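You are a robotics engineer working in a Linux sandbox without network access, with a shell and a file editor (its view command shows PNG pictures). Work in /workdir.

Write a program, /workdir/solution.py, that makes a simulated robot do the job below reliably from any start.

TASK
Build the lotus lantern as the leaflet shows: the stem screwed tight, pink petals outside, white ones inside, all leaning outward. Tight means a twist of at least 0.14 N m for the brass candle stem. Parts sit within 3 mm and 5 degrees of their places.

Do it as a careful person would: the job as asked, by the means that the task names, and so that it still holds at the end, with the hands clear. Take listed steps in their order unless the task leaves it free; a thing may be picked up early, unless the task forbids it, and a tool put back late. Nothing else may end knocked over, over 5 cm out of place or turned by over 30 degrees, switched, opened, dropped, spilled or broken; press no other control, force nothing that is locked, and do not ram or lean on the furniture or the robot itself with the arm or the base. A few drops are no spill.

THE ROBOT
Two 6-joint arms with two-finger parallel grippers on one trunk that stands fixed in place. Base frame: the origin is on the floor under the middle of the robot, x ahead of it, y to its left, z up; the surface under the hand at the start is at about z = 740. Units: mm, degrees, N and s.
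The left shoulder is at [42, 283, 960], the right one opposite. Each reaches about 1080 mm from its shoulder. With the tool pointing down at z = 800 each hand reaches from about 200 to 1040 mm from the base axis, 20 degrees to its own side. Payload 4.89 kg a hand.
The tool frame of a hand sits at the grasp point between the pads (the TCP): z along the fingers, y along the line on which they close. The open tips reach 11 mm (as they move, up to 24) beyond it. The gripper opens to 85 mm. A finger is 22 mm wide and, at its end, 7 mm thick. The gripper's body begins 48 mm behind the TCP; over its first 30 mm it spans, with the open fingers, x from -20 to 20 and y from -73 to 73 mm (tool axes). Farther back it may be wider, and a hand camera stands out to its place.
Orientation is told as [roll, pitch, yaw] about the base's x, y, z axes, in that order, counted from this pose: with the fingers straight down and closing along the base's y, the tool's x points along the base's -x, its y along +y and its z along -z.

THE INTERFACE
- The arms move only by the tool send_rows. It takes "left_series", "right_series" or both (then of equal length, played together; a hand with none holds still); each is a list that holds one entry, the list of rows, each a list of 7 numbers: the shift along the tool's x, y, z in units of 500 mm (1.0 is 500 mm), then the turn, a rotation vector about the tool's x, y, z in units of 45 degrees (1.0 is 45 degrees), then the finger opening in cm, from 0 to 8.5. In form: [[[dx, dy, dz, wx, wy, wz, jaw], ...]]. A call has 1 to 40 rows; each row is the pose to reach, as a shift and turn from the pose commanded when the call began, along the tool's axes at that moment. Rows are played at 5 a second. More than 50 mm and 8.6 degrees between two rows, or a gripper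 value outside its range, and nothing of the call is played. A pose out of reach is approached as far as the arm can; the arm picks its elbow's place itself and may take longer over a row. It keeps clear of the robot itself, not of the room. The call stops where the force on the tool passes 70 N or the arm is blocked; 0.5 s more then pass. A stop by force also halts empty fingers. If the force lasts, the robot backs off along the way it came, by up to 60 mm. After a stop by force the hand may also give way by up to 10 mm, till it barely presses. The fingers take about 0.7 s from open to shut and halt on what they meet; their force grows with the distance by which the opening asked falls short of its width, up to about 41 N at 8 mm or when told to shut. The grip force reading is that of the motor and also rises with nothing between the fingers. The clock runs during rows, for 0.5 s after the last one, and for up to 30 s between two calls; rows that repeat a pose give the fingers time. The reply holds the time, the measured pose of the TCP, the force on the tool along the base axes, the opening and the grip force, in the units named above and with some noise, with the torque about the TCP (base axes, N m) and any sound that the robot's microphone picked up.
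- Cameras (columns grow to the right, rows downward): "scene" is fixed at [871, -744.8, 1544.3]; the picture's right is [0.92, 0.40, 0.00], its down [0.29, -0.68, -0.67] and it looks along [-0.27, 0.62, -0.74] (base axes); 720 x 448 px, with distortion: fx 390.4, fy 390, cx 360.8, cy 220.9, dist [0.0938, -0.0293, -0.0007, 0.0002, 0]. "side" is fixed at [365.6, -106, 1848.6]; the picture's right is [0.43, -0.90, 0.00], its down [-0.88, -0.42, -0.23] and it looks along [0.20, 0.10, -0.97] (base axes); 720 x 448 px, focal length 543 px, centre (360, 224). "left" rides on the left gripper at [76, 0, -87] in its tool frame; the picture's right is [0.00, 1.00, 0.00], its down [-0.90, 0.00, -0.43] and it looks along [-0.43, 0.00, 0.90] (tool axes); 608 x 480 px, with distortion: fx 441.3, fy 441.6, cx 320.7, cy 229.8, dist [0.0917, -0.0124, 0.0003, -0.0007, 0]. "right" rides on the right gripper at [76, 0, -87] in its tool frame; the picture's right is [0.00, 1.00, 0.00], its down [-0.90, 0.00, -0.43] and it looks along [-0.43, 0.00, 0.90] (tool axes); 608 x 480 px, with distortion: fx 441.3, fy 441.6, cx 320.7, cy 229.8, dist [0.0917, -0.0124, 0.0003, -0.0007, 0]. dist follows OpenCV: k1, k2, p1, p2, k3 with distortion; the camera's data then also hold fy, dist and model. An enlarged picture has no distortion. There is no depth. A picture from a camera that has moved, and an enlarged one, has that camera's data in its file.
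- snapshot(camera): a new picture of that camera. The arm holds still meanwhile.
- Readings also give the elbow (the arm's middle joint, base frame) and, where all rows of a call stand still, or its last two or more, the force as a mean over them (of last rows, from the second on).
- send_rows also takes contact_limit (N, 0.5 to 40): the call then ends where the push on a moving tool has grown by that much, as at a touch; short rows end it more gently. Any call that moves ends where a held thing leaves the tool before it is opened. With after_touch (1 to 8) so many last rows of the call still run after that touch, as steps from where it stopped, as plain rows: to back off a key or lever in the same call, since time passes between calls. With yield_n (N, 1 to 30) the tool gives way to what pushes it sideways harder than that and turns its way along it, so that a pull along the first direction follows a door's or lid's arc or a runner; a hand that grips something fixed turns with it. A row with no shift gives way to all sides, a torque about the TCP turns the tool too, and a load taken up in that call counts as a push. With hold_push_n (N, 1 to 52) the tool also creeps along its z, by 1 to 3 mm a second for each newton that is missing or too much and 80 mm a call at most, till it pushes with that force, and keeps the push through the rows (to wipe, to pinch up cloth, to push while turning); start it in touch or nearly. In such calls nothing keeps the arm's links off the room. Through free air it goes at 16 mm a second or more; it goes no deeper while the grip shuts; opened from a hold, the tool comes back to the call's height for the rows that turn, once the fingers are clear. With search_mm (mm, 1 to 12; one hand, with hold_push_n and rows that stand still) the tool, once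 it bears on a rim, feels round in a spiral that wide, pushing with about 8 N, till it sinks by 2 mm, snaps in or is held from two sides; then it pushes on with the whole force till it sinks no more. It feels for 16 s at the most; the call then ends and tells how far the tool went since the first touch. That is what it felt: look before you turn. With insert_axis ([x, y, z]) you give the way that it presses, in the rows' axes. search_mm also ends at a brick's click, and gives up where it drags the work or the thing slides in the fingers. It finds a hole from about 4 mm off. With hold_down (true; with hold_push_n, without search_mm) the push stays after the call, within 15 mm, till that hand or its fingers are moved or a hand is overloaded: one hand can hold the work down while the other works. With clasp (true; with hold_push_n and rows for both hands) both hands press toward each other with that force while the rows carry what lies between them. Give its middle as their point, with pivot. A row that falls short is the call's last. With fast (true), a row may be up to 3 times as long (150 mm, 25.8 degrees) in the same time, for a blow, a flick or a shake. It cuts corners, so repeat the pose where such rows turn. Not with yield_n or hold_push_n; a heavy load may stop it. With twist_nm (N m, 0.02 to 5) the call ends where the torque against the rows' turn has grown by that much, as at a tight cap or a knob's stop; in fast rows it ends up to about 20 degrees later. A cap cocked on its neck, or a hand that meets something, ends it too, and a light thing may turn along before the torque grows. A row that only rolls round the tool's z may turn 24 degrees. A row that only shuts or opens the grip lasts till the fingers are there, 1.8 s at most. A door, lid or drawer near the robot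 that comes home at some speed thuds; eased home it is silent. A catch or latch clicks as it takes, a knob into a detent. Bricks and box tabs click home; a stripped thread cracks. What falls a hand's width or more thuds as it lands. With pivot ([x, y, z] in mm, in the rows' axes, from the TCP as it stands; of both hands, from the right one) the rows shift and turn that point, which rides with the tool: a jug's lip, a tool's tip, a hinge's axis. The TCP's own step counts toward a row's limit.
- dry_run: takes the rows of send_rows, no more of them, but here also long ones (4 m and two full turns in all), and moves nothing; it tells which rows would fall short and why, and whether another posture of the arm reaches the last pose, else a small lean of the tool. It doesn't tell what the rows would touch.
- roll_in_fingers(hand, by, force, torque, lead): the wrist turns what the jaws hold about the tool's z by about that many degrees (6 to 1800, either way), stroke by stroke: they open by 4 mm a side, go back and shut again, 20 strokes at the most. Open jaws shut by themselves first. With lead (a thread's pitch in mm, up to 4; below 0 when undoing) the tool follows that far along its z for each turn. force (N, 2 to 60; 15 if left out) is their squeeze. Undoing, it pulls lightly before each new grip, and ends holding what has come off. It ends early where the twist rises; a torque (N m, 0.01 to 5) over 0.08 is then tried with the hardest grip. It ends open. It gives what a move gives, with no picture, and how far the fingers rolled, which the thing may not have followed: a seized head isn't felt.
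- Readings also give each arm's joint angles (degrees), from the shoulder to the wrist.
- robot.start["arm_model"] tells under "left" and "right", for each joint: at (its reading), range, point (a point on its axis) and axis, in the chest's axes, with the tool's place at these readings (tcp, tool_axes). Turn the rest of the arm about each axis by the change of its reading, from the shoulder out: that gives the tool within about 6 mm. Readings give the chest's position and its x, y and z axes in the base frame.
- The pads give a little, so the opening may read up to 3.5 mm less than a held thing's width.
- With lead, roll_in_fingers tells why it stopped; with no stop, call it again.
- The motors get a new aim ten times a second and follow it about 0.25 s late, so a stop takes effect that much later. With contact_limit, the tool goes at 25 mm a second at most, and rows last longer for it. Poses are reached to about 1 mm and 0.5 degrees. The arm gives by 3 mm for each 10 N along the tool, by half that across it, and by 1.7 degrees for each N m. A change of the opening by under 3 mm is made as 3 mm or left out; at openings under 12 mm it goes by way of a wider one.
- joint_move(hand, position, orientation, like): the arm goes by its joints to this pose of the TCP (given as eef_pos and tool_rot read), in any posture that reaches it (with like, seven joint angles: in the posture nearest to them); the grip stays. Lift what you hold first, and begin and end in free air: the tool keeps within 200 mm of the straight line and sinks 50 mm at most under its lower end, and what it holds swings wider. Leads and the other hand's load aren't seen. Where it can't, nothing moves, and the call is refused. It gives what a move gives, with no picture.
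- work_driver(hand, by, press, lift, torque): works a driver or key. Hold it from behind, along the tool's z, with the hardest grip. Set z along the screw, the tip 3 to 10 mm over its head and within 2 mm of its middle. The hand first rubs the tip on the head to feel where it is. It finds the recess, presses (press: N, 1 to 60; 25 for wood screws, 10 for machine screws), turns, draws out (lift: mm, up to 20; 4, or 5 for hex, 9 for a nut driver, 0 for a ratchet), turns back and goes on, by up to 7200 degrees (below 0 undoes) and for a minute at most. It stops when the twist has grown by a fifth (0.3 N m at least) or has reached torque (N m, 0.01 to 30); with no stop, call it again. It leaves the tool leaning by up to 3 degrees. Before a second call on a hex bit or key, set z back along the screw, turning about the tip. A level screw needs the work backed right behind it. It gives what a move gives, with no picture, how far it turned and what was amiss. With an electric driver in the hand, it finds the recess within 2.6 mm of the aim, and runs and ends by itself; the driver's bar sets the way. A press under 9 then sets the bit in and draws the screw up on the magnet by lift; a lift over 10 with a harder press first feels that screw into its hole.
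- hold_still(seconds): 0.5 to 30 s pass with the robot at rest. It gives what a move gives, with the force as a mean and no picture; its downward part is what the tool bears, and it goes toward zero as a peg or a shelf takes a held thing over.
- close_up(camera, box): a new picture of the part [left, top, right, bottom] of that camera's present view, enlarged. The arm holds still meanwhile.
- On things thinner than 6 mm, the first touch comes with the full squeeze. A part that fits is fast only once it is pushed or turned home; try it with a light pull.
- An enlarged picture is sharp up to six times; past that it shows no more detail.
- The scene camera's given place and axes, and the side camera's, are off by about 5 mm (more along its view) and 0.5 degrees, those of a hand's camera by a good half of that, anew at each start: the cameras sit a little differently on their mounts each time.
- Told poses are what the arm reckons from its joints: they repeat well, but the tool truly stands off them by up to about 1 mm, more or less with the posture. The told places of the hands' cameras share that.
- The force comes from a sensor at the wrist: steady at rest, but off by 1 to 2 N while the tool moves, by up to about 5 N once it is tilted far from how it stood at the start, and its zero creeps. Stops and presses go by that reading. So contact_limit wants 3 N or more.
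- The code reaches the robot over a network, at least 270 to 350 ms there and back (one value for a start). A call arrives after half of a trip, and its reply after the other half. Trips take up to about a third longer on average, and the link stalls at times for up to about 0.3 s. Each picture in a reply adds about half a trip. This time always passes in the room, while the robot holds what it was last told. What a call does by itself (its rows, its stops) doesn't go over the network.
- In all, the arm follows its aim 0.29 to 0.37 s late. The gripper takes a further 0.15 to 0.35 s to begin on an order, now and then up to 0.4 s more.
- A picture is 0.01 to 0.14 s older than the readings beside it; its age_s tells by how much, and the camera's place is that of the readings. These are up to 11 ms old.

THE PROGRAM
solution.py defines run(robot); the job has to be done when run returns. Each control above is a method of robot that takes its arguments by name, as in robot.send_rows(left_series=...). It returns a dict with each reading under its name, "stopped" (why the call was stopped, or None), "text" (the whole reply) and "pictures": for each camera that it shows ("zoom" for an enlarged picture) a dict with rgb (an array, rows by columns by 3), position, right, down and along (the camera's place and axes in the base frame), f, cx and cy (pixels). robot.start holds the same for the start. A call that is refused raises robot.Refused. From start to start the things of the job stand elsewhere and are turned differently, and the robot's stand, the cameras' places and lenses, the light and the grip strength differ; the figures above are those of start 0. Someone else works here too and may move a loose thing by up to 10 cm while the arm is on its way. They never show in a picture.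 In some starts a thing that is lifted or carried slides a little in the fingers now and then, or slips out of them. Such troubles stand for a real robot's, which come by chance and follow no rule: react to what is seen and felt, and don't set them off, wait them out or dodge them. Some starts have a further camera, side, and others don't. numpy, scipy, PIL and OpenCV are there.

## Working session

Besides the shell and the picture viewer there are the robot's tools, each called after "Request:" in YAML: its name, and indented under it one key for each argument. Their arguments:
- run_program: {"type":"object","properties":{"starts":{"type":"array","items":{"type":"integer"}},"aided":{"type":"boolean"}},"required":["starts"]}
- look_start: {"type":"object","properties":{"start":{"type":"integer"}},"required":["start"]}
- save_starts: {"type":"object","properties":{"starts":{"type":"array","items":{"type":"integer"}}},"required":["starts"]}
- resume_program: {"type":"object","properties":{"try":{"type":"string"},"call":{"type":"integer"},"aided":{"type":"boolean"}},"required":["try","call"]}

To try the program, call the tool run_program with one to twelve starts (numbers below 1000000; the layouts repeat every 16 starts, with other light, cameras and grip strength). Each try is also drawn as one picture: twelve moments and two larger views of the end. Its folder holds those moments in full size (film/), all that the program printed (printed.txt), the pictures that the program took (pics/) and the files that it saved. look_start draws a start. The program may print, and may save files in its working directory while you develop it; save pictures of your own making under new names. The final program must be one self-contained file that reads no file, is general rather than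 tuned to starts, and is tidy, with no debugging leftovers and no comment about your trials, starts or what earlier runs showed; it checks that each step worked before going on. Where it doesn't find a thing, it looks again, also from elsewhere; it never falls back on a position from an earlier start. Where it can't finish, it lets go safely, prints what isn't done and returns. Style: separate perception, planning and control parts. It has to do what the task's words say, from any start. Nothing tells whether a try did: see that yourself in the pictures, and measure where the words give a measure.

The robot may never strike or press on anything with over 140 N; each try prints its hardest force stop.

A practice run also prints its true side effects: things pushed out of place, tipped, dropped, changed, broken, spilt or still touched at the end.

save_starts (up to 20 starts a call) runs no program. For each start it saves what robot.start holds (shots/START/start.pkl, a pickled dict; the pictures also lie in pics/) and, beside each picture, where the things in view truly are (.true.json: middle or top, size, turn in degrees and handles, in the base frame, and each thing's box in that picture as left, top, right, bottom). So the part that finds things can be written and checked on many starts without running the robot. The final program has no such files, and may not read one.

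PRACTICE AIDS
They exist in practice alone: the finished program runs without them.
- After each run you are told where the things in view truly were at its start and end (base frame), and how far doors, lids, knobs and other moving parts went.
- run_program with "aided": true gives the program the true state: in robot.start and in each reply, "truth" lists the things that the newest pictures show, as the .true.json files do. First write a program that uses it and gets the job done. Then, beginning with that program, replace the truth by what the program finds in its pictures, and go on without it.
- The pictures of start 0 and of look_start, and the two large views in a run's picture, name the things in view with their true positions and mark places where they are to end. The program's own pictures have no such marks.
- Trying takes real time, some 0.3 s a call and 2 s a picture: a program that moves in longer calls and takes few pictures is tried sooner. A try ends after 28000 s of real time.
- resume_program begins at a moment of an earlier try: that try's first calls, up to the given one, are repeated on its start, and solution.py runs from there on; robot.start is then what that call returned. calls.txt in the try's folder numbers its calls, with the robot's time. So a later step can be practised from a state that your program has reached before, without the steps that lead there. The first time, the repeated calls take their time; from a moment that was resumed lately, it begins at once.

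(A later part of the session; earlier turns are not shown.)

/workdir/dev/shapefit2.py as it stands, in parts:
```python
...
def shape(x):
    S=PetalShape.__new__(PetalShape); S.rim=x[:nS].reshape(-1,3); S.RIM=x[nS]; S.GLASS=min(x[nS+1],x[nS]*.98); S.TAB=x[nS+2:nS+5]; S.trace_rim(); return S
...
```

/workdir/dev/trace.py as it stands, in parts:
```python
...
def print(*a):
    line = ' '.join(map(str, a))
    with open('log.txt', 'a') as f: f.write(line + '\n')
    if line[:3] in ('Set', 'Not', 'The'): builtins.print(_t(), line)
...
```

Request:
run_program:
  starts: [7004,7005,7006,7007,7008,7009,7010,7011,7012,7013,7014,7015]
  aided: false

```text
start 7004: the program ran to its end; ended at 1052 s after 442 calls; force stops 0; side effects: none; picture: runs/031_start7004/film.png
truly, at the start (base frame, mm): lantern base middle [644.0, -10.0, 756.0], turned -6.0 degrees; amber glass liner middle [477.0, -27.0, 748.0], turned -78.0 degrees; tall tealight middle [508.0, 60.0, 750.0], turned 160.0 degrees; pink petal middle [436.0, 376.0, 742.0], turned 93.0 degrees; pink petal middle [400.0, 197.0, 742.0], turned -133.0 degrees; pink petal middle [739.0, 249.0, 742.0], turned -86.0 degrees; pink petal middle [632.0, 370.0, 742.0], turned -51.0 degrees; pink petal middle [629.0, 275.0, 752.0], turned 97.0 degrees; pink petal middle [644.0, 140.0, 752.0], turned 95.0 degrees; white petal middle [517.0, -463.0, 753.0], turned 168.0 degrees; white petal middle [428.0, -370.0, 746.0], turned -1.0 degrees; white petal middle [375.0, -377.0, 746.0], turned 0.0 degrees; white petal middle [777.0, -308.0, 746.0], turned 93.0 degrees; white petal middle [493.0, -120.0, 746.0], turned -161.0 degrees; white petal middle [590.0, -167.0, 746.0], turned 113.0 degrees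; brass candle stem middle [413.0, -187.0, 758.0], turned 31.0 degrees
truly, at the end (base frame, mm): lantern base middle [644.0, -10.0, 756.0], turned -7.0 degrees; amber glass liner middle [644.0, -10.0, 802.0], turned -78.0 degrees; tall tealight middle [644.0, -10.0, 810.0], turned 160.0 degrees; pink petal middle [683.0, -104.0, 787.0], turned -157.0 degrees; pink petal middle [582.0, -91.0, 787.0], turned 143.0 degrees; pink petal middle [745.0, -23.0, 787.0], turned -97.0 degrees; pink petal middle [706.0, 71.0, 787.0], turned -37.0 degrees; pink petal middle [542.0, 3.0, 787.0], turned 83.0 degrees; pink petal middle [604.0, 85.0, 787.0], turned 23.0 degrees; white petal middle [651.0, 47.0, 798.0], turned -7.0 degrees; white petal middle [591.0, -32.0, 798.0], turned 113.0 degrees; white petal middle [689.0, -44.0, 798.0], turned -127.0 degrees; white petal middle [696.0, 12.0, 798.0], turned -67.0 degrees; white petal middle [598.0, 25.0, 798.0], turned 53.0 degrees; white petal middle [637.0, -66.0, 798.0], turned 173.0 degrees; brass candle stem middle [644.0, -10.0, 782.0], turned 32.0 degrees
The lantern is built.

start 7005: the program ran to its end; ended at 1012 s after 409 calls; force stops 0; side effects: none; picture: runs/031_start7005/film.png
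truly, at the start (base frame, mm): lantern base middle [561.0, -10.0, 756.0], turned -163.0 degrees; amber glass liner middle [311.0, 128.0, 748.0], turned -40.0 degrees; tall tealight middle [302.0, -142.0, 750.0], turned 42.0 degrees; pink petal middle [678.0, 337.0, 742.0], turned 47.0 degrees; pink petal middle [421.0, 270.0, 781.0], turned -90.0 degrees; pink petal middle [290.0, 218.0, 742.0], turned -150.0 degrees; pink petal middle [313.0, 314.0, 742.0], turned 157.0 degrees; pink petal middle [570.0, 322.0, 752.0], turned 73.0 degrees; pink petal middle [554.0, 188.0, 752.0], turned 123.0 degrees; white petal middle [415.0, 85.0, 746.0], turned -165.0 degrees; white petal middle [335.0, -298.0, 752.0], turned 72.0 degrees; white petal middle [311.0, -208.0, 746.0], turned 120.0 degrees; white petal middle [324.0, -5.0, 746.0], turned 160.0 degrees; white petal middle [505.0, -290.0, 792.0], turned -90.0 degrees; white petal middle [469.0, -480.0, 746.0], turned -138.0 degrees; brass candle stem middle [396.0, -8.0, 758.0], turned 28.0 degrees
truly, at the end (base frame, mm): lantern base middle [561.0, -10.0, 756.0], turned -163.0 degrees; amber glass liner middle [561.0, -11.0, 802.0], turned -39.0 degrees; tall tealight middle [561.0, -10.0, 810.0], turned 42.0 degrees; pink petal middle [659.0, 19.0, 787.0], turned -73.0 degrees; pink petal middle [487.0, 60.0, 787.0], turned 47.0 degrees; pink petal middle [463.0, -39.0, 787.0], turned 107.0 degrees; pink petal middle [537.0, -110.0, 787.0], turned 167.0 degrees; pink petal middle [635.0, -81.0, 787.0], turned -133.0 degrees; pink petal middle [584.0, 89.0, 787.0], turned -13.0 degrees; white petal middle [545.0, 44.0, 798.0], turned 17.0 degrees; white petal middle [522.0, -52.0, 798.0], turned 137.0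 degrees; white petal middle [600.0, 31.0, 798.0], turned -43.0 degrees; white petal middle [505.0, 3.0, 798.0], turned 77.0 degrees; white petal middle [577.0, -65.0, 798.0], turned -163.0 degrees; white petal middle [616.0, -23.0, 798.0], turned -103.0 degrees; brass candle stem middle [561.0, -10.0, 782.0], turned 30.0 degrees
The lantern is built.

start 7006: the program ran to its end; ended at 1367 s after 627 calls; force stops 0; side effects: none; picture: runs/031_start7006/film.png
truly, at the start (base frame, mm): lantern base middle [597.0, -15.0, 756.0], turned -90.0 degrees; amber glass liner middle [459.0, 70.0, 748.0], turned -59.0 degrees; tall tealight middle [544.0, 117.0, 750.0], turned 41.0 degrees; pink petal middle [521.0, 356.0, 781.0], turned -90.0 degrees; pink petal middle [409.0, 402.0, 742.0], turned 47.0 degrees; pink petal middle [392.0, 197.0, 742.0], turned 59.0 degrees; pink petal middle [635.0, 416.0, 742.0], turned -111.0 degrees; pink petal middle [683.0, 248.0, 752.0], turned 128.0 degrees; pink petal middle [683.0, 140.0, 742.0], turned 105.0 degrees; white petal middle [386.0, -360.0, 746.0], turned 116.0 degrees; white petal middle [703.0, -141.0, 746.0], turned 171.0 degrees; white petal middle [433.0, -495.0, 746.0], turned -103.0 degrees; white petal middle [402.0, -251.0, 746.0], turned 143.0 degrees; white petal middle [409.0, -155.0, 746.0], turned -155.0 degrees; white petal middle [777.0, -293.0, 746.0], turned 150.0 degrees; brass candle stem middle [412.0, -81.0, 758.0], turned 99.0 degrees
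truly, at the end (base frame, mm): lantern base middle [597.0, -15.0, 756.0], turned -91.0 degrees; amber glass liner middle [597.0, -15.0, 802.0], turned -59.0 degrees; tall tealight middle [597.0, -15.0, 810.0], turned 42.0 degrees; pink petal middle [596.0, -117.0, 787.0], turned 179.0 degrees; pink petal middle [598.0, 87.0, 787.0], turned -1.0 degrees; pink petal middle [509.0, 37.0, 787.0], turned 59.0 degrees; pink petal middle [508.0, -65.0, 787.0], turned 119.0 degrees; pink petal middle [686.0, 35.0, 787.0], turned -61.0 degrees; pink petal middle [685.0, -67.0, 787.0], turned -121.0 degrees; white petal middle [568.0, -64.0, 798.0], turned 149.0 degrees; white petal middle [626.0, 34.0, 798.0], turned -31.0 degrees; white petal middle [625.0, -65.0, 798.0], turned -151.0 degrees; white petal middle [540.0, -15.0, 798.0], turned 89.0 degrees; white petal middle [569.0, 34.0, 798.0], turned 29.0 degrees; white petal middle [654.0, -16.0, 798.0], turned -91.0 degrees; brass candle stem middle [597.0, -15.0, 782.0], turned 100.0 degrees
Setback: the petal doesn't go into its slot.
Setback: the petal doesn't go into its slot.
The lantern is built.

start 7007: the program ran to its end; ended at 1637 s after 711 calls; force stops 0; side effects: none; picture: runs/031_start7007/film.png
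truly, at the start (base frame, mm): lantern base middle [747.0, -115.0, 756.0], turned -90.0 degrees; amber glass liner middle [557.0, 196.0, 748.0], turned -130.0 degrees; tall tealight middle [539.0, -19.0, 750.0], turned -179.0 degrees; pink petal middle [681.0, 262.0, 752.0], turned 166.0 degrees; pink petal middle [562.0, 302.0, 742.0], turned 11.0 degrees; pink petal middle [635.0, 34.0, 742.0], turned -110.0 degrees; pink petal middle [895.0, 26.0, 742.0], turned 112.0 degrees; pink petal middle [807.0, 241.0, 752.0], turned 97.0 degrees; pink petal middle [745.0, 26.0, 742.0], turned -93.0 degrees; white petal middle [868.0, -140.0, 746.0], turned -57.0 degrees; white petal middle [889.0, -323.0, 746.0], turned 28.0 degrees; white petal middle [636.0, -207.0, 746.0], turned -173.0 degrees; white petal middle [541.0, -282.0, 746.0], turned 50.0 degrees; white petal middle [591.0, -462.0, 752.0], turned 81.0 degrees; white petal middle [773.0, -580.0, 746.0], turned 8.0 degrees; brass candle stem middle [607.0, -112.0, 758.0], turned 101.0 degrees
truly, at the end (base frame, mm): lantern base middle [747.0, -115.0, 756.0], turned -92.0 degrees; amber glass liner middle [746.0, -115.0, 802.0], turned -141.0 degrees; tall tealight middle [747.0, -115.0, 810.0], turned -179.0 degrees; pink petal middle [743.0, -217.0, 787.0], turned 178.0 degrees; pink petal middle [657.0, -163.0, 787.0], turned 118.0 degrees; pink petal middle [660.0, -61.0, 787.0], turned 58.0 degrees; pink petal middle [834.0, -168.0, 787.0], turned -122.0 degrees; pink petal middle [837.0, -66.0, 787.0], turned -62.0 degrees; pink petal middle [750.0, -13.0, 787.0], turned -2.0 degrees; white petal middle [804.0, -117.0, 798.0], turned -92.0 degrees; white petal middle [774.0, -165.0, 798.0],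 turned -152.0 degrees; white petal middle [690.0, -113.0, 798.0], turned 88.0 degrees; white petal middle [717.0, -163.0, 798.0], turned 148.0 degrees; white petal middle [720.0, -65.0, 798.0], turned 28.0 degrees; white petal middle [777.0, -66.0, 798.0], turned -32.0 degrees; brass candle stem middle [747.0, -115.0, 782.0], turned 101.0 degrees
Setback: the liner doesn't go in.
Setback: the fingers shut to 43 mm on the liner.
Setback: the pink petal left the right hand.
Setback: the petal can't go in as it is held.
Setback: the white petal left the right hand.
The lantern is built.

start 7008: the program ran to its end; ended at 1214 s after 516 calls; force stops 0; side effects: none; picture: runs/031_start7008/film.png
truly, at the start (base frame, mm): lantern base middle [703.0, -14.0, 756.0], turned 96.0 degrees; amber glass liner middle [779.0, 142.0, 748.0], turned 57.0 degrees; tall tealight middle [456.0, -327.0, 750.0], turned -15.0 degrees; pink petal middle [661.0, 338.0, 752.0], turned 120.0 degrees; pink petal middle [821.0, 291.0, 742.0], turned -153.0 degrees; pink petal middle [445.0, 22.0, 742.0], turned -72.0 degrees; pink petal middle [466.0, 183.0, 742.0], turned -22.0 degrees; pink petal middle [449.0, 302.0, 742.0], turned 119.0 degrees; pink petal middle [547.0, 342.0, 752.0], turned 118.0 degrees; white petal middle [537.0, 11.0, 746.0], turned -92.0 degrees; white petal middle [467.0, -433.0, 746.0], turned 84.0 degrees; white petal middle [577.0, -534.0, 746.0], turned 105.0 degrees; white petal middle [767.0, -272.0, 746.0], turned 170.0 degrees; white petal middle [514.0, -105.0, 746.0], turned 7.0 degrees; white petal middle [653.0, -176.0, 746.0], turned 152.0 degrees; brass candle stem middle [451.0, -251.0, 758.0], turned -130.0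 degrees
truly, at the end (base frame, mm): lantern base middle [703.0, -14.0, 756.0], turned 95.0 degrees; amber glass liner middle [702.0, -14.0, 802.0], turned 57.0 degrees; tall tealight middle [703.0, -14.0, 810.0], turned -15.0 degrees; pink petal middle [786.0, 44.0, 787.0], turned -55.0 degrees; pink petal middle [795.0, -57.0, 787.0], turned -115.0 degrees; pink petal middle [619.0, -73.0, 787.0], turned 125.0 degrees; pink petal middle [712.0, -116.0, 787.0], turned -175.0 degrees; pink petal middle [610.0, 29.0, 787.0], turned 65.0 degrees; pink petal middle [693.0, 88.0, 787.0], turned 5.0 degrees; white petal middle [670.0, 32.0, 798.0], turned 35.0 degrees; white petal middle [646.0, -19.0, 798.0], turned 95.0 degrees; white petal middle [726.0, 38.0, 798.0], turned -25.0 degrees; white petal middle [759.0, -9.0, 798.0], turned -85.0 degrees; white petal middle [735.0, -61.0, 798.0], turned -145.0 degrees; white petal middle [679.0, -66.0, 798.0], turned 155.0 degrees; brass candle stem middle [703.0, -14.0, 782.0], turned -130.0 degrees
Setback: the pink petal left the right hand.
Setback: the pink petal left the left hand.
The lantern is built.

start 7009: the program ran to its end; ended at 1048 s after 435 calls; force stops 0; side effects: none; picture: runs/031_start7009/film.png
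truly, at the start (base frame, mm): lantern base middle [667.0, -20.0, 756.0], turned 39.0 degrees; amber glass liner middle [760.0, 152.0, 748.0], turned -31.0 degrees; tall tealight middle [490.0, 14.0, 750.0], turned 20.0 degrees; pink petal middle [571.0, 356.0, 781.0], turned -90.0 degrees; pink petal middle [459.0, 183.0, 742.0], turned 166.0 degrees; pink petal middle [571.0, 184.0, 781.0], turned -90.0 degrees; pink petal middle [688.0, 420.0, 742.0], turned 54.0 degrees; pink petal middle [468.0, 352.0, 742.0], turned 117.0 degrees; pink petal middle [805.0, 365.0, 742.0], turned -53.0 degrees; white petal middle [666.0, -466.0, 746.0], turned -174.0 degrees; white petal middle [465.0, -248.0, 746.0], turned 162.0 degrees; white petal middle [520.0, -455.0, 746.0], turned 98.0 degrees; white petal middle [451.0, -344.0, 746.0], turned 71.0 degrees; white petal middle [467.0, -49.0, 746.0], turned 90.0 degrees; white petal middle [756.0, -366.0, 746.0], turned -136.0 degrees; brass candle stem middle [487.0, -133.0, 758.0], turned 154.0 degrees
truly, at the end (base frame, mm): lantern base middle [667.0, -20.0, 756.0], turned 38.0 degrees; amber glass liner middle [666.0, -21.0, 802.0], turned -34.0 degrees; tall tealight middle [666.0, -20.0, 810.0], turned 20.0 degrees; pink petal middle [653.0, 81.0, 787.0], turned 8.0 degrees; pink petal middle [587.0, -83.0, 787.0], turned 128.0 degrees; pink petal middle [681.0, -121.0, 787.0], turned -172.0 degrees; pink petal middle [747.0, 43.0, 787.0], turned -52.0 degrees; pink petal middle [572.0, 18.0, 787.0], turned 68.0 degrees; pink petal middle [762.0, -58.0, 787.0], turned -112.0 degrees; white petal middle [688.0, 33.0, 798.0], turned -22.0 degrees; white petal middle [632.0, 25.0, 798.0], turned 38.0 degrees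; white petal middle [645.0, -73.0, 798.0], turned 158.0 degrees; white petal middle [611.0, -28.0, 798.0], turned 98.0 degrees; white petal middle [702.0, -65.0, 798.0], turned -142.0 degrees; white petal middle [723.0, -12.0, 798.0], turned -82.0 degrees; brass candle stem middle [667.0, -20.0, 782.0], turned 154.0 degrees
Setback: the fingers shut to 43 mm on the liner.
The lantern is built.

start 7010: the program ran to its end; ended at 1162 s after 478 calls; force stops 0; side effects: none; picture: runs/031_start7010/film.png
truly, at the start (base frame, mm): lantern base middle [764.0, -13.0, 756.0], turned -89.0 degrees; amber glass liner middle [543.0, 60.0, 748.0], turned 171.0 degrees; tall tealight middle [601.0, -38.0, 750.0], turned 111.0 degrees; pink petal middle [623.0, 377.0, 752.0], turned -157.0 degrees; pink petal middle [727.0, 279.0, 752.0], turned 75.0 degrees; pink petal middle [607.0, 198.0, 781.0], turned -91.0 degrees; pink petal middle [864.0, 396.0, 742.0], turned 30.0 degrees; pink petal middle [498.0, 186.0, 742.0], turned -138.0 degrees; pink petal middle [796.0, 142.0, 742.0], turned 130.0 degrees; white petal middle [873.0, -243.0, 746.0], turned 2.0 degrees; white petal middle [547.0, -261.0, 754.0], turned 113.0 degrees; white petal middle [464.0, -80.0, 745.0], turned -116.0 degrees; white petal middle [811.0, -121.0, 755.0], turned -154.0 degrees; white petal middle [638.0, -161.0, 752.0], turned -17.0 degrees; white petal middle [684.0, -467.0, 746.0], turned -134.0 degrees; brass candle stem middle [461.0, -332.0, 758.0], turned -156.0 degrees
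truly, at the end (base frame, mm): lantern base middle [764.0, -13.0, 756.0], turned -90.0 degrees; amber glass liner middle [764.0, -13.0, 802.0], turned 171.0 degrees; tall tealight middle [764.0, -13.0, 810.0], turned 111.0 degrees; pink petal middle [764.0, -115.0, 787.0], turned -180.0 degrees; pink petal middle [763.0, 89.0, 787.0], turned 0.0 degrees; pink petal middle [675.0, -64.0, 787.0], turned 120.0 degrees; pink petal middle [852.0, 39.0, 787.0], turned -60.0 degrees; pink petal middle [675.0, 38.0, 787.0], turned 60.0 degrees; pink petal middle [852.0, -64.0, 787.0], turned -120.0 degrees; white petal middle [792.0, 36.0, 798.0], turned -30.0 degrees; white petal middle [707.0, -13.0, 798.0], turned 90.0 degrees; white petal middle [735.0, 36.0, 798.0], turned 30.0 degrees; white petal middle [793.0, -62.0, 798.0], turned -150.0 degrees; white petal middle [821.0, -13.0, 798.0], turned -90.0 degrees; white petal middle [736.0, -62.0, 798.0], turned 150.0 degrees; brass candle stem middle [764.0, -13.0, 782.0], turned -154.0 degrees
The lantern is built.

start 7011: the program ran to its end; ended at 1129 s after 485 calls; force stops 0; side effects: none; picture: runs/031_start7011/film.png
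truly, at the start (base frame, mm): lantern base middle [647.0, -65.0, 756.0], turned -90.0 degrees; amber glass liner middle [484.0, -10.0, 748.0], turned 127.0 degrees; tall tealight middle [555.0, 64.0, 750.0], turned -69.0 degrees; pink petal middle [571.0, 306.0, 781.0], turned -90.0 degrees; pink petal middle [463.0, 338.0, 742.0], turned 123.0 degrees; pink petal middle [536.0, 230.0, 752.0], turned -62.0 degrees; pink petal middle [774.0, 349.0, 742.0], turned -7.0 degrees; pink petal middle [781.0, 249.0, 742.0], turned 180.0 degrees; pink petal middle [699.0, 125.0, 752.0], turned 28.0 degrees; white petal middle [472.0, -100.0, 746.0], turned 97.0 degrees; white petal middle [440.0, -181.0, 746.0], turned -92.0 degrees; white petal middle [544.0, -539.0, 746.0], turned -94.0 degrees; white petal middle [498.0, -272.0, 746.0], turned -107.0 degrees; white petal middle [762.0, -362.0, 792.0], turned -86.0 degrees; white petal middle [643.0, -232.0, 751.0], turned -27.0 degrees; brass candle stem middle [510.0, -393.0, 758.0], turned 23.0 degrees
truly, at the end (base frame, mm): lantern base middle [647.0, -65.0, 756.0], turned -90.0 degrees; amber glass liner middle [648.0, -65.0, 802.0], turned 127.0 degrees; tall tealight middle [647.0, -65.0, 810.0], turned -68.0 degrees; pink petal middle [648.0, 37.0, 787.0], turned 0.0 degrees; pink petal middle [559.0, -14.0, 787.0], turned 60.0 degrees; pink petal middle [559.0, -116.0, 787.0], turned 120.0 degrees; pink petal middle [736.0, -14.0, 787.0], turned -60.0 degrees; pink petal middle [735.0, -116.0, 787.0], turned -120.0 degrees; pink petal middle [647.0, -167.0, 787.0], turned 180.0 degrees; white petal middle [619.0, -15.0, 798.0], turned 30.0 degrees; white petal middle [590.0, -65.0, 798.0], turned 90.0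 degrees; white petal middle [675.0, -16.0, 798.0], turned -30.0 degrees; white petal middle [618.0, -114.0, 798.0], turned 150.0 degrees; white petal middle [675.0, -114.0, 798.0], turned -150.0 degrees; white petal middle [704.0, -65.0, 798.0], turned -90.0 degrees; brass candle stem middle [647.0, -65.0, 782.0], turned 40.0 degrees
Setback: the stem left the right hand.
The lantern is built.

start 7012: the program ran to its end; ended at 1027 s after 431 calls; force stops 0; side effects: none; picture: runs/031_start7012/film.png
truly, at the start (base frame, mm): lantern base middle [547.0, -115.0, 756.0], turned -90.0 degrees; amber glass liner middle [328.0, 65.0, 748.0], turned 98.0 degrees; tall tealight middle [536.0, -249.0, 750.0], turned 5.0 degrees; pink petal middle [356.0, 178.0, 742.0], turned -106.0 degrees; pink petal middle [640.0, 72.0, 742.0], turned -3.0 degrees; pink petal middle [471.0, 84.0, 781.0], turned -90.0 degrees; pink petal middle [523.0, 262.0, 753.0], turned 138.0 degrees; pink petal middle [359.0, 294.0, 742.0], turned -10.0 degrees; pink petal middle [370.0, -108.0, 742.0], turned -81.0 degrees; white petal middle [398.0, -535.0, 746.0], turned 54.0 degrees; white petal middle [352.0, -411.0, 746.0], turned 8.0 degrees; white petal middle [311.0, -196.0, 745.0], turned -118.0 degrees; white petal middle [443.0, -240.0, 746.0], turned -94.0 degrees; white petal middle [687.0, -466.0, 746.0], turned -4.0 degrees; white petal middle [365.0, -308.0, 746.0], turned -85.0 degrees; brass candle stem middle [410.0, -10.0, 758.0], turned 100.0 degrees
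truly, at the end (base frame, mm): lantern base middle [547.0, -115.0, 756.0], turned -91.0 degrees; amber glass liner middle [546.0, -115.0, 802.0], turned 98.0 degrees; tall tealight middle [547.0, -115.0, 810.0], turned 5.0 degrees; pink petal middle [457.0, -164.0, 787.0], turned 119.0 degrees; pink petal middle [636.0, -66.0, 787.0], turned -61.0 degrees; pink petal middle [545.0, -217.0, 787.0], turned 179.0 degrees; pink petal middle [634.0, -167.0, 787.0], turned -121.0 degrees; pink petal middle [548.0, -13.0, 787.0], turned -1.0 degrees; pink petal middle [459.0, -62.0, 787.0], turned 59.0 degrees; white petal middle [518.0, -164.0, 798.0], turned 149.0 degrees; white petal middle [574.0, -165.0, 798.0], turned -151.0 degrees; white petal middle [490.0, -114.0, 798.0], turned 89.0 degrees; white petal middle [519.0, -65.0, 798.0], turned 29.0 degrees; white petal middle [603.0, -116.0, 798.0], turned -91.0 degrees; white petal middle [576.0, -66.0, 798.0], turned -31.0 degrees; brass candle stem middle [547.0, -115.0, 782.0], turned 101.0 degrees
The lantern is built.

start 7013: the program ran to its end; ended at 1029 s after 432 calls; force stops 0; side effects: none; picture: runs/031_start7013/film.png
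truly, at the start (base frame, mm): lantern base middle [596.0, -88.0, 756.0], turned -90.0 degrees; amber glass liner middle [425.0, 10.0, 748.0], turned -35.0 degrees; tall tealight middle [321.0, -198.0, 750.0], turned -9.0 degrees; pink petal middle [656.0, 91.0, 742.0], turned 3.0 degrees; pink petal middle [417.0, 289.0, 744.0], turned -54.0 degrees; pink petal middle [709.0, 300.0, 742.0], turned -49.0 degrees; pink petal middle [531.0, 279.0, 752.0], turned 138.0 degrees; pink petal middle [332.0, -23.0, 742.0], turned 15.0 degrees; pink petal middle [371.0, 128.0, 742.0], turned -175.0 degrees; white petal middle [572.0, -238.0, 746.0], turned -151.0 degrees; white petal middle [357.0, -301.0, 746.0], turned -109.0 degrees; white petal middle [450.0, -464.0, 792.0], turned -90.0 degrees; white petal middle [692.0, -382.0, 746.0], turned 120.0 degrees; white petal middle [365.0, -477.0, 746.0], turned 35.0 degrees; white petal middle [353.0, -384.0, 746.0], turned -4.0 degrees; brass candle stem middle [443.0, -152.0, 758.0], turned 41.0 degrees
truly, at the end (base frame, mm): lantern base middle [596.0, -88.0, 756.0], turned -90.0 degrees; amber glass liner middle [596.0, -88.0, 802.0], turned -36.0 degrees; tall tealight middle [597.0, -88.0, 810.0], turned -9.0 degrees; pink petal middle [685.0, -38.0, 787.0], turned -60.0 degrees; pink petal middle [596.0, -191.0, 787.0], turned 180.0 degrees; pink petal middle [684.0, -140.0, 787.0], turned -120.0 degrees; pink petal middle [597.0, 14.0, 787.0], turned 0.0 degrees; pink petal middle [508.0, -37.0, 787.0], turned 60.0 degrees; pink petal middle [507.0, -139.0, 787.0], turned 120.0 degrees; white petal middle [568.0, -39.0, 798.0], turned 30.0 degrees; white petal middle [539.0, -88.0, 798.0], turned 90.0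 degrees; white petal middle [624.0, -138.0, 798.0], turned -150.0 degrees; white petal middle [625.0, -39.0, 798.0], turned -30.0 degrees; white petal middle [567.0, -138.0, 798.0], turned 150.0 degrees; white petal middle [653.0, -88.0, 798.0], turned -90.0 degrees; brass candle stem middle [596.0, -88.0, 782.0], turned 44.0 degrees
The lantern is built.

start 7014: the program ran to its end; ended at 1280 s after 558 calls; force stops 0; side effects: none; picture: runs/031_start7014/film.png
truly, at the start (base frame, mm): lantern base middle [556.0, -104.0, 756.0], turned 99.0 degrees; amber glass liner middle [392.0, -7.0, 748.0], turned 107.0 degrees; tall tealight middle [383.0, -97.0, 750.0], turned 8.0 degrees; pink petal middle [573.0, 324.0, 752.0], turned -161.0 degrees; pink petal middle [410.0, 327.0, 752.0], turned -133.0 degrees; pink petal middle [402.0, 138.0, 752.0], turned -69.0 degrees; pink petal middle [360.0, 231.0, 742.0], turned -101.0 degrees; pink petal middle [717.0, 259.0, 742.0], turned 26.0 degrees; pink petal middle [632.0, 55.0, 742.0], turned -40.0 degrees; white petal middle [543.0, 57.0, 746.0], turned 13.0 degrees; white petal middle [327.0, -358.0, 746.0], turned 89.0 degrees; white petal middle [578.0, -502.0, 746.0], turned -93.0 degrees; white petal middle [321.0, -308.0, 746.0], turned -25.0 degrees; white petal middle [384.0, -489.0, 746.0], turned -148.0 degrees; white petal middle [389.0, -343.0, 746.0], turned 177.0 degrees; brass candle stem middle [387.0, -178.0, 758.0], turned 80.0 degrees
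truly, at the end (base frame, mm): lantern base middle [556.0, -105.0, 756.0], turned 98.0 degrees; amber glass liner middle [556.0, -105.0, 802.0], turned 107.0 degrees; tall tealight middle [556.0, -105.0, 810.0], turned 8.0 degrees; pink petal middle [542.0, -3.0, 787.0], turned 8.0 degrees; pink petal middle [570.0, -206.0, 787.0], turned -172.0 degrees; pink petal middle [462.0, -66.0, 787.0], turned 68.0 degrees; pink petal middle [475.0, -167.0, 787.0], turned 128.0 degrees; pink petal middle [651.0, -144.0, 787.0], turned -112.0 degrees; pink petal middle [637.0, -42.0, 787.0], turned -52.0 degrees; white petal middle [521.0, -60.0, 798.0], turned 38.0 degrees; white petal middle [500.0, -112.0, 798.0], turned 98.0 degrees; white petal middle [612.0, -97.0, 798.0], turned -82.0 degrees; white petal middle [535.0, -157.0, 798.0], turned 158.0 degrees; white petal middle [578.0, -52.0, 798.0], turned -22.0 degrees; white petal middle [591.0, -150.0, 798.0], turned -142.0 degrees; brass candle stem middle [556.0, -105.0, 782.0], turned 64.0 degrees
Setback: the fingers met something on their way to the stem.
Setback: the petal can't go in as it is held.
The lantern is built.

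start 7015: the program ran to its end; ended at 1259 s after 545 calls; force stops 0; side effects: none; picture: runs/031_start7015/film.png
truly, at the start (base frame, mm): lantern base middle [547.0, 35.0, 756.0], turned -90.0 degrees; amber glass liner middle [415.0, 103.0, 748.0], turned 93.0 degrees; tall tealight middle [354.0, 37.0, 750.0], turned -100.0 degrees; pink petal middle [527.0, 457.0, 742.0], turned 79.0 degrees; pink petal middle [365.0, 317.0, 742.0], turned -43.0 degrees; pink petal middle [506.0, 192.0, 752.0], turned -44.0 degrees; pink petal middle [674.0, 434.0, 742.0], turned -19.0 degrees; pink petal middle [649.0, 295.0, 742.0], turned 157.0 degrees; pink petal middle [627.0, 193.0, 742.0], turned -179.0 degrees; white petal middle [537.0, -420.0, 746.0], turned -122.0 degrees; white petal middle [316.0, -133.0, 746.0], turned 176.0 degrees; white petal middle [364.0, -155.0, 746.0], turned -102.0 degrees; white petal middle [363.0, -298.0, 746.0], turned 153.0 degrees; white petal middle [338.0, -233.0, 746.0], turned 113.0 degrees; white petal middle [632.0, -128.0, 746.0], turned -1.0 degrees; brass candle stem middle [392.0, -58.0, 758.0], turned -6.0 degrees
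truly, at the end (base frame, mm): lantern base middle [547.0, 35.0, 756.0], turned -92.0 degrees; amber glass liner middle [547.0, 35.0, 802.0], turned 92.0 degrees; tall tealight middle [548.0, 35.0, 810.0], turned -100.0 degrees; pink petal middle [637.0, 82.0, 787.0], turned -62.0 degrees; pink petal middle [456.0, -13.0, 787.0], turned 118.0 degrees; pink petal middle [460.0, 89.0, 787.0], turned 58.0 degrees; pink petal middle [633.0, -20.0, 787.0], turned -122.0 degrees; pink petal middle [543.0, -68.0, 787.0], turned 178.0 degrees; pink petal middle [551.0, 137.0, 787.0], turned -2.0 degrees; white petal middle [604.0, 32.0, 798.0], turned -92.0 degrees; white petal middle [490.0, 37.0, 798.0], turned 88.0 degrees; white petal middle [577.0, 83.0, 798.0], turned -32.0 degrees; white petal middle [573.0, -16.0, 798.0], turned -152.0 degrees; white petal middle [516.0, -14.0, 798.0], turned 148.0 degrees; white petal middle [521.0, 85.0, 798.0], turned 28.0 degrees; brass candle stem middle [547.0, 35.0, 782.0], turned -7.0 degrees
The lantern is built.
```

```bash
cd /workdir && ls runs/031_start7007 && cat > /tmp/check031.py <<'EOF'
import numpy as np
E = {
7004: ((644,-10,-7),[(644,-10,802),(644,-10,810),(644,-10,782)],[(683,-104,-157),(582,-91,143),(745,-23,-97),(706,71,-37),(542,3,83),(604,85,23)],[(651,47,-7),(591,-32,113),(689,-44,-127),(696,12,-67),(598,25,53),(637,-66,173)]),
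7005: ((561,-10,-163),[(561,-11,802),(561,-10,810),(561,-10,782)],[(659,19,-73),(487,60,47),(463,-39,107),(537,-110,167),(635,-81,-133),(584,89,-13)],[(545,44,17),(522,-52,137),(600,31,-43),(505,3,77),(577,-65,-163),(616,-23,-103)]),
7006: ((597,-15,-91),[(597,-15,802),(597,-15,810),(597,-15,782)],[(596,-117,179),(598,87,-1),(509,37,59),(508,-65,119),(686,35,-61),(685,-67,-121)],[(568,-64,149),(626,34,-31),(625,-65,-151),(540,-15,89),(569,34,29),(654,-16,-91)]),
7007: ((747,-115,-92),[(746,-115,802),(747,-115,810),(747,-115,782)],[(743,-217,178),(657,-163,118),(660,-61,58),(834,-168,-122),(837,-66,-62),(750,-13,-2)],[(804,-117,-92),(774,-165,-152),(690,-113,88),(717,-163,148),(720,-65,28),(777,-66,-32)]),
7008: ((703,-14,95),[(702,-14,802),(703,-14,810),(703,-14,782)],[(786,44,-55),(795,-57,-115),(619,-73,125),(712,-116,-175),(610,29,65),(693,88,5)],[(670,32,35),(646,-19,95),(726,38,-25),(759,-9,-85),(735,-61,-145),(679,-66,155)]),
7009: ((667,-20,38),[(666,-21,802),(666,-20,810),(667,-20,782)],[(653,81,8),(587,-83,128),(681,-121,-172),(747,43,-52),(572,18,68),(762,-58,-112)],[(688,33,-22),(632,25,38),(645,-73,158),(611,-28,98),(702,-65,-142),(723,-12,-82)]),
7010: ((764,-13,-90),[(764,-13,802),(764,-13,810),(764,-13,782)],[(764,-115,-180),(763,89,0),(675,-64,120),(852,39,-60),(675,38,60),(852,-64,-120)],[(792,36,-30),(707,-13,90),(735,36,30),(793,-62,-150),(821,-13,-90),(736,-62,150)]),
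7011: ((647,-65,-90),[(648,-65,802),(647,-65,810),(647,-65,782)],[(648,37,0),(559,-14,60),(559,-116,120),(736,-14,-60),(735,-116,-120),(647,-167,180)],[(619,-15,30),(590,-65,90),(675,-16,-30),(618,-114,150),(675,-114,-150),(704,-65,-90)]),
7012: ((547,-115,-91),[(546,-115,802),(547,-115,810),(547,-115,782)],[(457,-164,119),(636,-66,-61),(545,-217,179),(634,-167,-121),(548,-13,-1),(459,-62,59)],[(518,-164,149),(574,-165,-151),(490,-114,89),(519,-65,29),(603,-116,-91),(576,-66,-31)]),
7013: ((596,-88,-90),[(596,-88,802),(597,-88,810),(596,-88,782)],[(685,-38,-60),(596,-191,180),(684,-140,-120),(597,14,0),(508,-37,60),(507,-139,120)],[(568,-39,30),(539,-88,90),(624,-138,-150),(625,-39,-30),(567,-138,150),(653,-88,-90)]),
7014: ((556,-105,98),[(556,-105,802),(556,-105,810),(556,-105,782)],[(542,-3,8),(570,-206,-172),(462,-66,68),(475,-167,128),(651,-144,-112),(637,-42,-52)],[(521,-60,38),(500,-112,98),(612,-97,-82),(535,-157,158),(578,-52,-22),(591,-150,-142)]),
7015: ((547,35,-92),[(547,35,802),(548,35,810),(547,35,782)],[(637,82,-62),(456,-13,118),(460,89,58),(633,-20,-122),(543,-68,178),(551,137,-2)],[(604,32,-92),(490,37,88),(577,83,-32),(573,-16,-152),(516,-14,148),(521,85,28)]),
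}
w=lambda a,p=360:(a+p/2)%p-p/2
for s,(b,r,p,wh) in E.items():
    out=[f"{s} round off {max(np.hypot(x-b[0],y-b[1]) for x,y,z in r):.1f}"]
    for n,ps in (("pink",p),("white",wh)):
        a=np.array(ps,float); rad=np.hypot(a[:,0]-b[0],a[:,1]-b[1]); az=np.degrees(np.arctan2(a[:,1]-b[1],a[:,0]-b[0]))
        out.append(f"{n} r {rad.min():.1f}..{rad.max():.1f} outward err {np.abs(w(a[:,2]+90-az)).max():.1f} slots {len(set(np.round(w(az-az[0])/60).astype(int)%6))}")
    print(" | ".join(out))
EOF
python3 /tmp/check031.py; md5sum solution.py
```

```text
calls.txt
film
film.png
pics
printed.txt
solution.py
7004 round off 0.0 | pink r 101.8..103.1 outward err 0.5 slots 6 | white r 56.4..57.8 outward err 0.5 slots 6
7005 round off 1.0 | pink r 101.6..102.8 outward err 0.8 slots 6 | white r 56.3..57.5 outward err 0.8 slots 6
7006 round off 0.0 | pink r 102.0..102.2 outward err 0.4 slots 6 | white r 56.4..57.3 outward err 1.0 slots 6
7007 round off 1.0 | pink r 101.9..102.5 outward err 0.7 slots 6 | white r 56.6..57.5 outward err 0.5 slots 6
7008 round off 1.0 | pink r 101.3..102.6 outward err 0.6 slots 6 | white r 56.2..57.3 outward err 1.1 slots 6
7009 round off 1.4 | pink r 101.8..102.3 outward err 0.2 slots 6 | white r 56.6..57.4 outward err 0.5 slots 6
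7010 round off 0.0 | pink r 101.7..102.6 outward err 0.6 slots 6 | white r 56.4..57.0 outward err 0.6 slots 6
7011 round off 1.0 | pink r 101.7..102.6 outward err 0.6 slots 6 | white r 56.4..57.3 outward err 0.8 slots 6
7012 round off 1.0 | pink r 101.4..102.7 outward err 0.4 slots 6 | white r 56.0..57.3 outward err 0.6 slots 6
7013 round off 1.0 | pink r 101.7..103.0 outward err 0.7 slots 6 | white r 56.4..57.8 outward err 0.8 slots 6
7014 round off 0.0 | pink r 101.8..103.0 outward err 0.6 slots 6 | white r 56.1..57.4 outward err 0.9 slots 6
7015 round off 1.0 | pink r 101.5..103.1 outward err 0.6 slots 6 | white r 56.4..58.0 outward err 1.0 slots 6
32474b14f6e962205043c175bfe5d691  solution.py
```

View /workdir/runs/031_start7007/film.png

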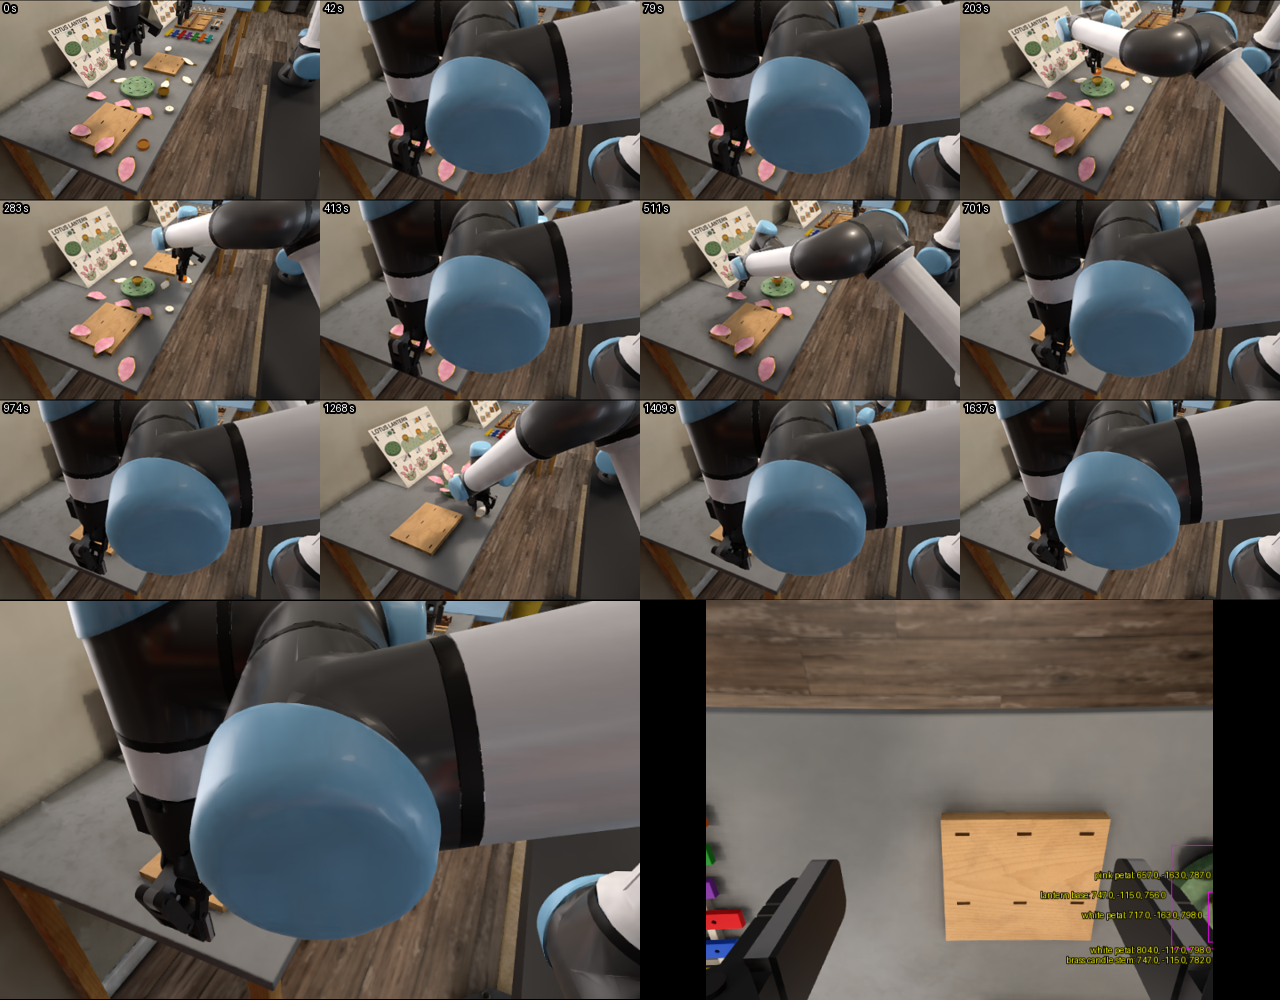

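```bash
cd /workdir && python3 - <<'EOF'
import glob, cv2, numpy as np
tiles=[]
for s in range(7004,7016):
    fs=sorted(glob.glob(f"runs/031_start{s}/pics/*.png"))+sorted(glob.glob(f"runs/031_start{s}/pics/*.jpg"))
    fs=[f for f in fs if 'left' in f or 'right' in f]
    fs.sort(key=lambda f:int(f.split('/')[-1].split('_')[0]))
    best=None
    for f in fs[-8:]:
        im=cv2.imread(f); h=cv2.cvtColor(im,cv2.COLOR_BGR2HSV)
        g=((h[...,0]>35)&(h[...,0]<75)&(h[...,1]>50)).sum()
        best=(f,im) if g>3000 else best
    f,im=best if best else (fs[-1],cv2.imread(fs[-1]))
    im=cv2.resize(im,(380,300)); cv2.putText(im,f"{s} {f.split('/')[-1]}",(4,16),0,0.5,(0,255,255),1)
    tiles.append(im); print(s,f,fs[-1])
cv2.imwrite('/tmp/ends031.png',np.vstack([np.hstack(tiles[i:i+4]) for i in (0,4,8)]))
EOF
grep -i -h "twist\|torque" runs/031_start7007/calls.txt | head -8 | cut -c1-260
```

```text
7004 runs/031_start7004/pics/103_left.png runs/031_start7004/pics/103_left.png
7005 runs/031_start7005/pics/098_right.png runs/031_start7005/pics/098_right.png
7006 runs/031_start7006/pics/382_left.png runs/031_start7006/pics/383_right.png
7007 runs/031_start7007/pics/713_right.png runs/031_start7007/pics/713_right.png
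7008 runs/031_start7008/pics/289_left.png runs/031_start7008/pics/290_right.png
7009 runs/031_start7009/pics/125_left.png runs/031_start7009/pics/125_left.png
7010 runs/031_start7010/pics/142_right.png runs/031_start7010/pics/142_right.png
7011 runs/031_start7011/pics/138_left.png runs/031_start7011/pics/138_left.png
7012 runs/031_start7012/pics/092_right.png runs/031_start7012/pics/092_right.png
7013 runs/031_start7013/pics/112_right.png runs/031_start7013/pics/112_right.png
7014 runs/031_start7014/pics/523_left.png runs/031_start7014/pics/524_right.png
7015 runs/031_start7015/pics/341_left.png runs/031_start7015/pics/342_right.png
```

View /tmp/ends031.png

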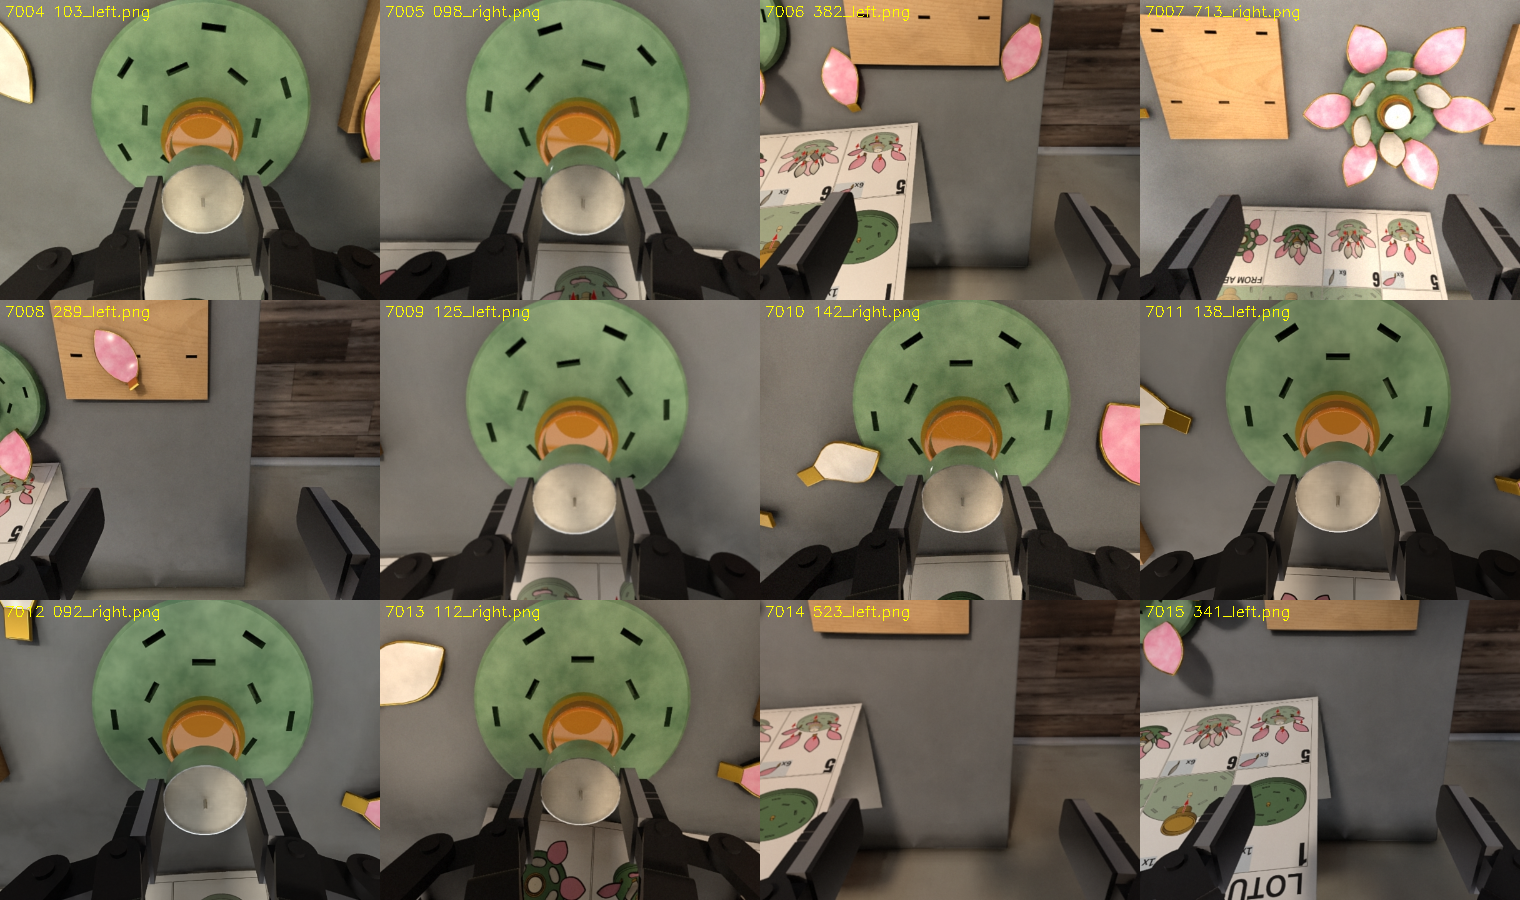

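```bash
cd /workdir && ls runs/031_start7004/film && python3 - <<'EOF'
import cv2, numpy as np
tiles=[]
for s in range(7004,7016):
    im=cv2.imread(f"runs/031_start{s}/film.png")
    H,W=im.shape[:2]
    t=cv2.resize(im[600:,:640],(480,300),interpolation=cv2.INTER_AREA); cv2.putText(t,str(s),(4,16),0,0.55,(0,255,255),2)
    tiles.append(t)
cv2.imwrite('/tmp/ends031b.png',np.vstack([np.hstack(tiles[i:i+4]) for i in (0,4,8)]))
EOF
grep -n -i "twist\|TIGHT" solution.py | head -30; sed -n 1,5p runs/031_start7004/calls.txt | cut -c1-200; grep -n -i "roll_in\|twist" runs/031_start7004/calls.txt | cut -c1-250 | head
```

```text
00_0s.png
01_26s.png
02_81s.png
03_105s.png
04_209s.png
05_267s.png
06_353s.png
07_441s.png
08_547s.png
09_678s.png
10_895s.png
11_1052s.png
1008:def darkest_slots(view, guess, shift, twist):
1009:    """The pose, within this shift and twist of the guess, that puts the slots on dark spots."""
1011:    poses = [guess @ pose_of(rotation=turn_z(angle)) for angle in span(-twist, twist, 2)]
1509:    Glare on the rim makes false edges beside the true ones, so it tries small twists as well."""
1521:    twists = grid([0], [0], [0], [0], [-2, 2], [-2, 2])
1522:    return best_of([best] + fit_around(views, best, twists, spread, hidden, narrow), 0.01)
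1556:                continue                # it is covered, or has yet to be tightened
1902:def tightness(clearance):
2038:            return tightness(clearance) + 0.25 * lack ** 2 + abs(sidestep), tool
2074:            cost += tightness(room.clearance_along(kinematics, way, load.width + RELEASE_PLAY))
2100:                    + tightness(room.clearance(kinematics, tool, WIDE_OPEN)))
2728:TIGHTENING, TIGHT = 0.24, 0.17          # N m: what is asked of the wrist, and what has to be felt
2943:        """Turn the stem down until it is tight; if it won't get tight, take it off again."""
2949:            stopped = self.body.roll(hand, by=1800, torque=TIGHTENING, lead=THREAD_PITCH)
2952:            if stopped and self.holds_twist(hand, grip.load):
2956:        raise Setback("the stem doesn't get tight")
2958:    def holds_twist(self, hand, load):
2959:        """Whether the stem stands a twist that counts as tight without turning on."""
2963:        holds = self.body.play({hand: rows}, twist_nm=TIGHT)
1 2.5 s send_rows
2 2.9 s snapshot
3 3.5 s snapshot
4 6.2 s send_rows
5 6.5 s snapshot
49:49 178.1 s roll_in_fingers
51:51 197.3 s roll_in_fingers
```

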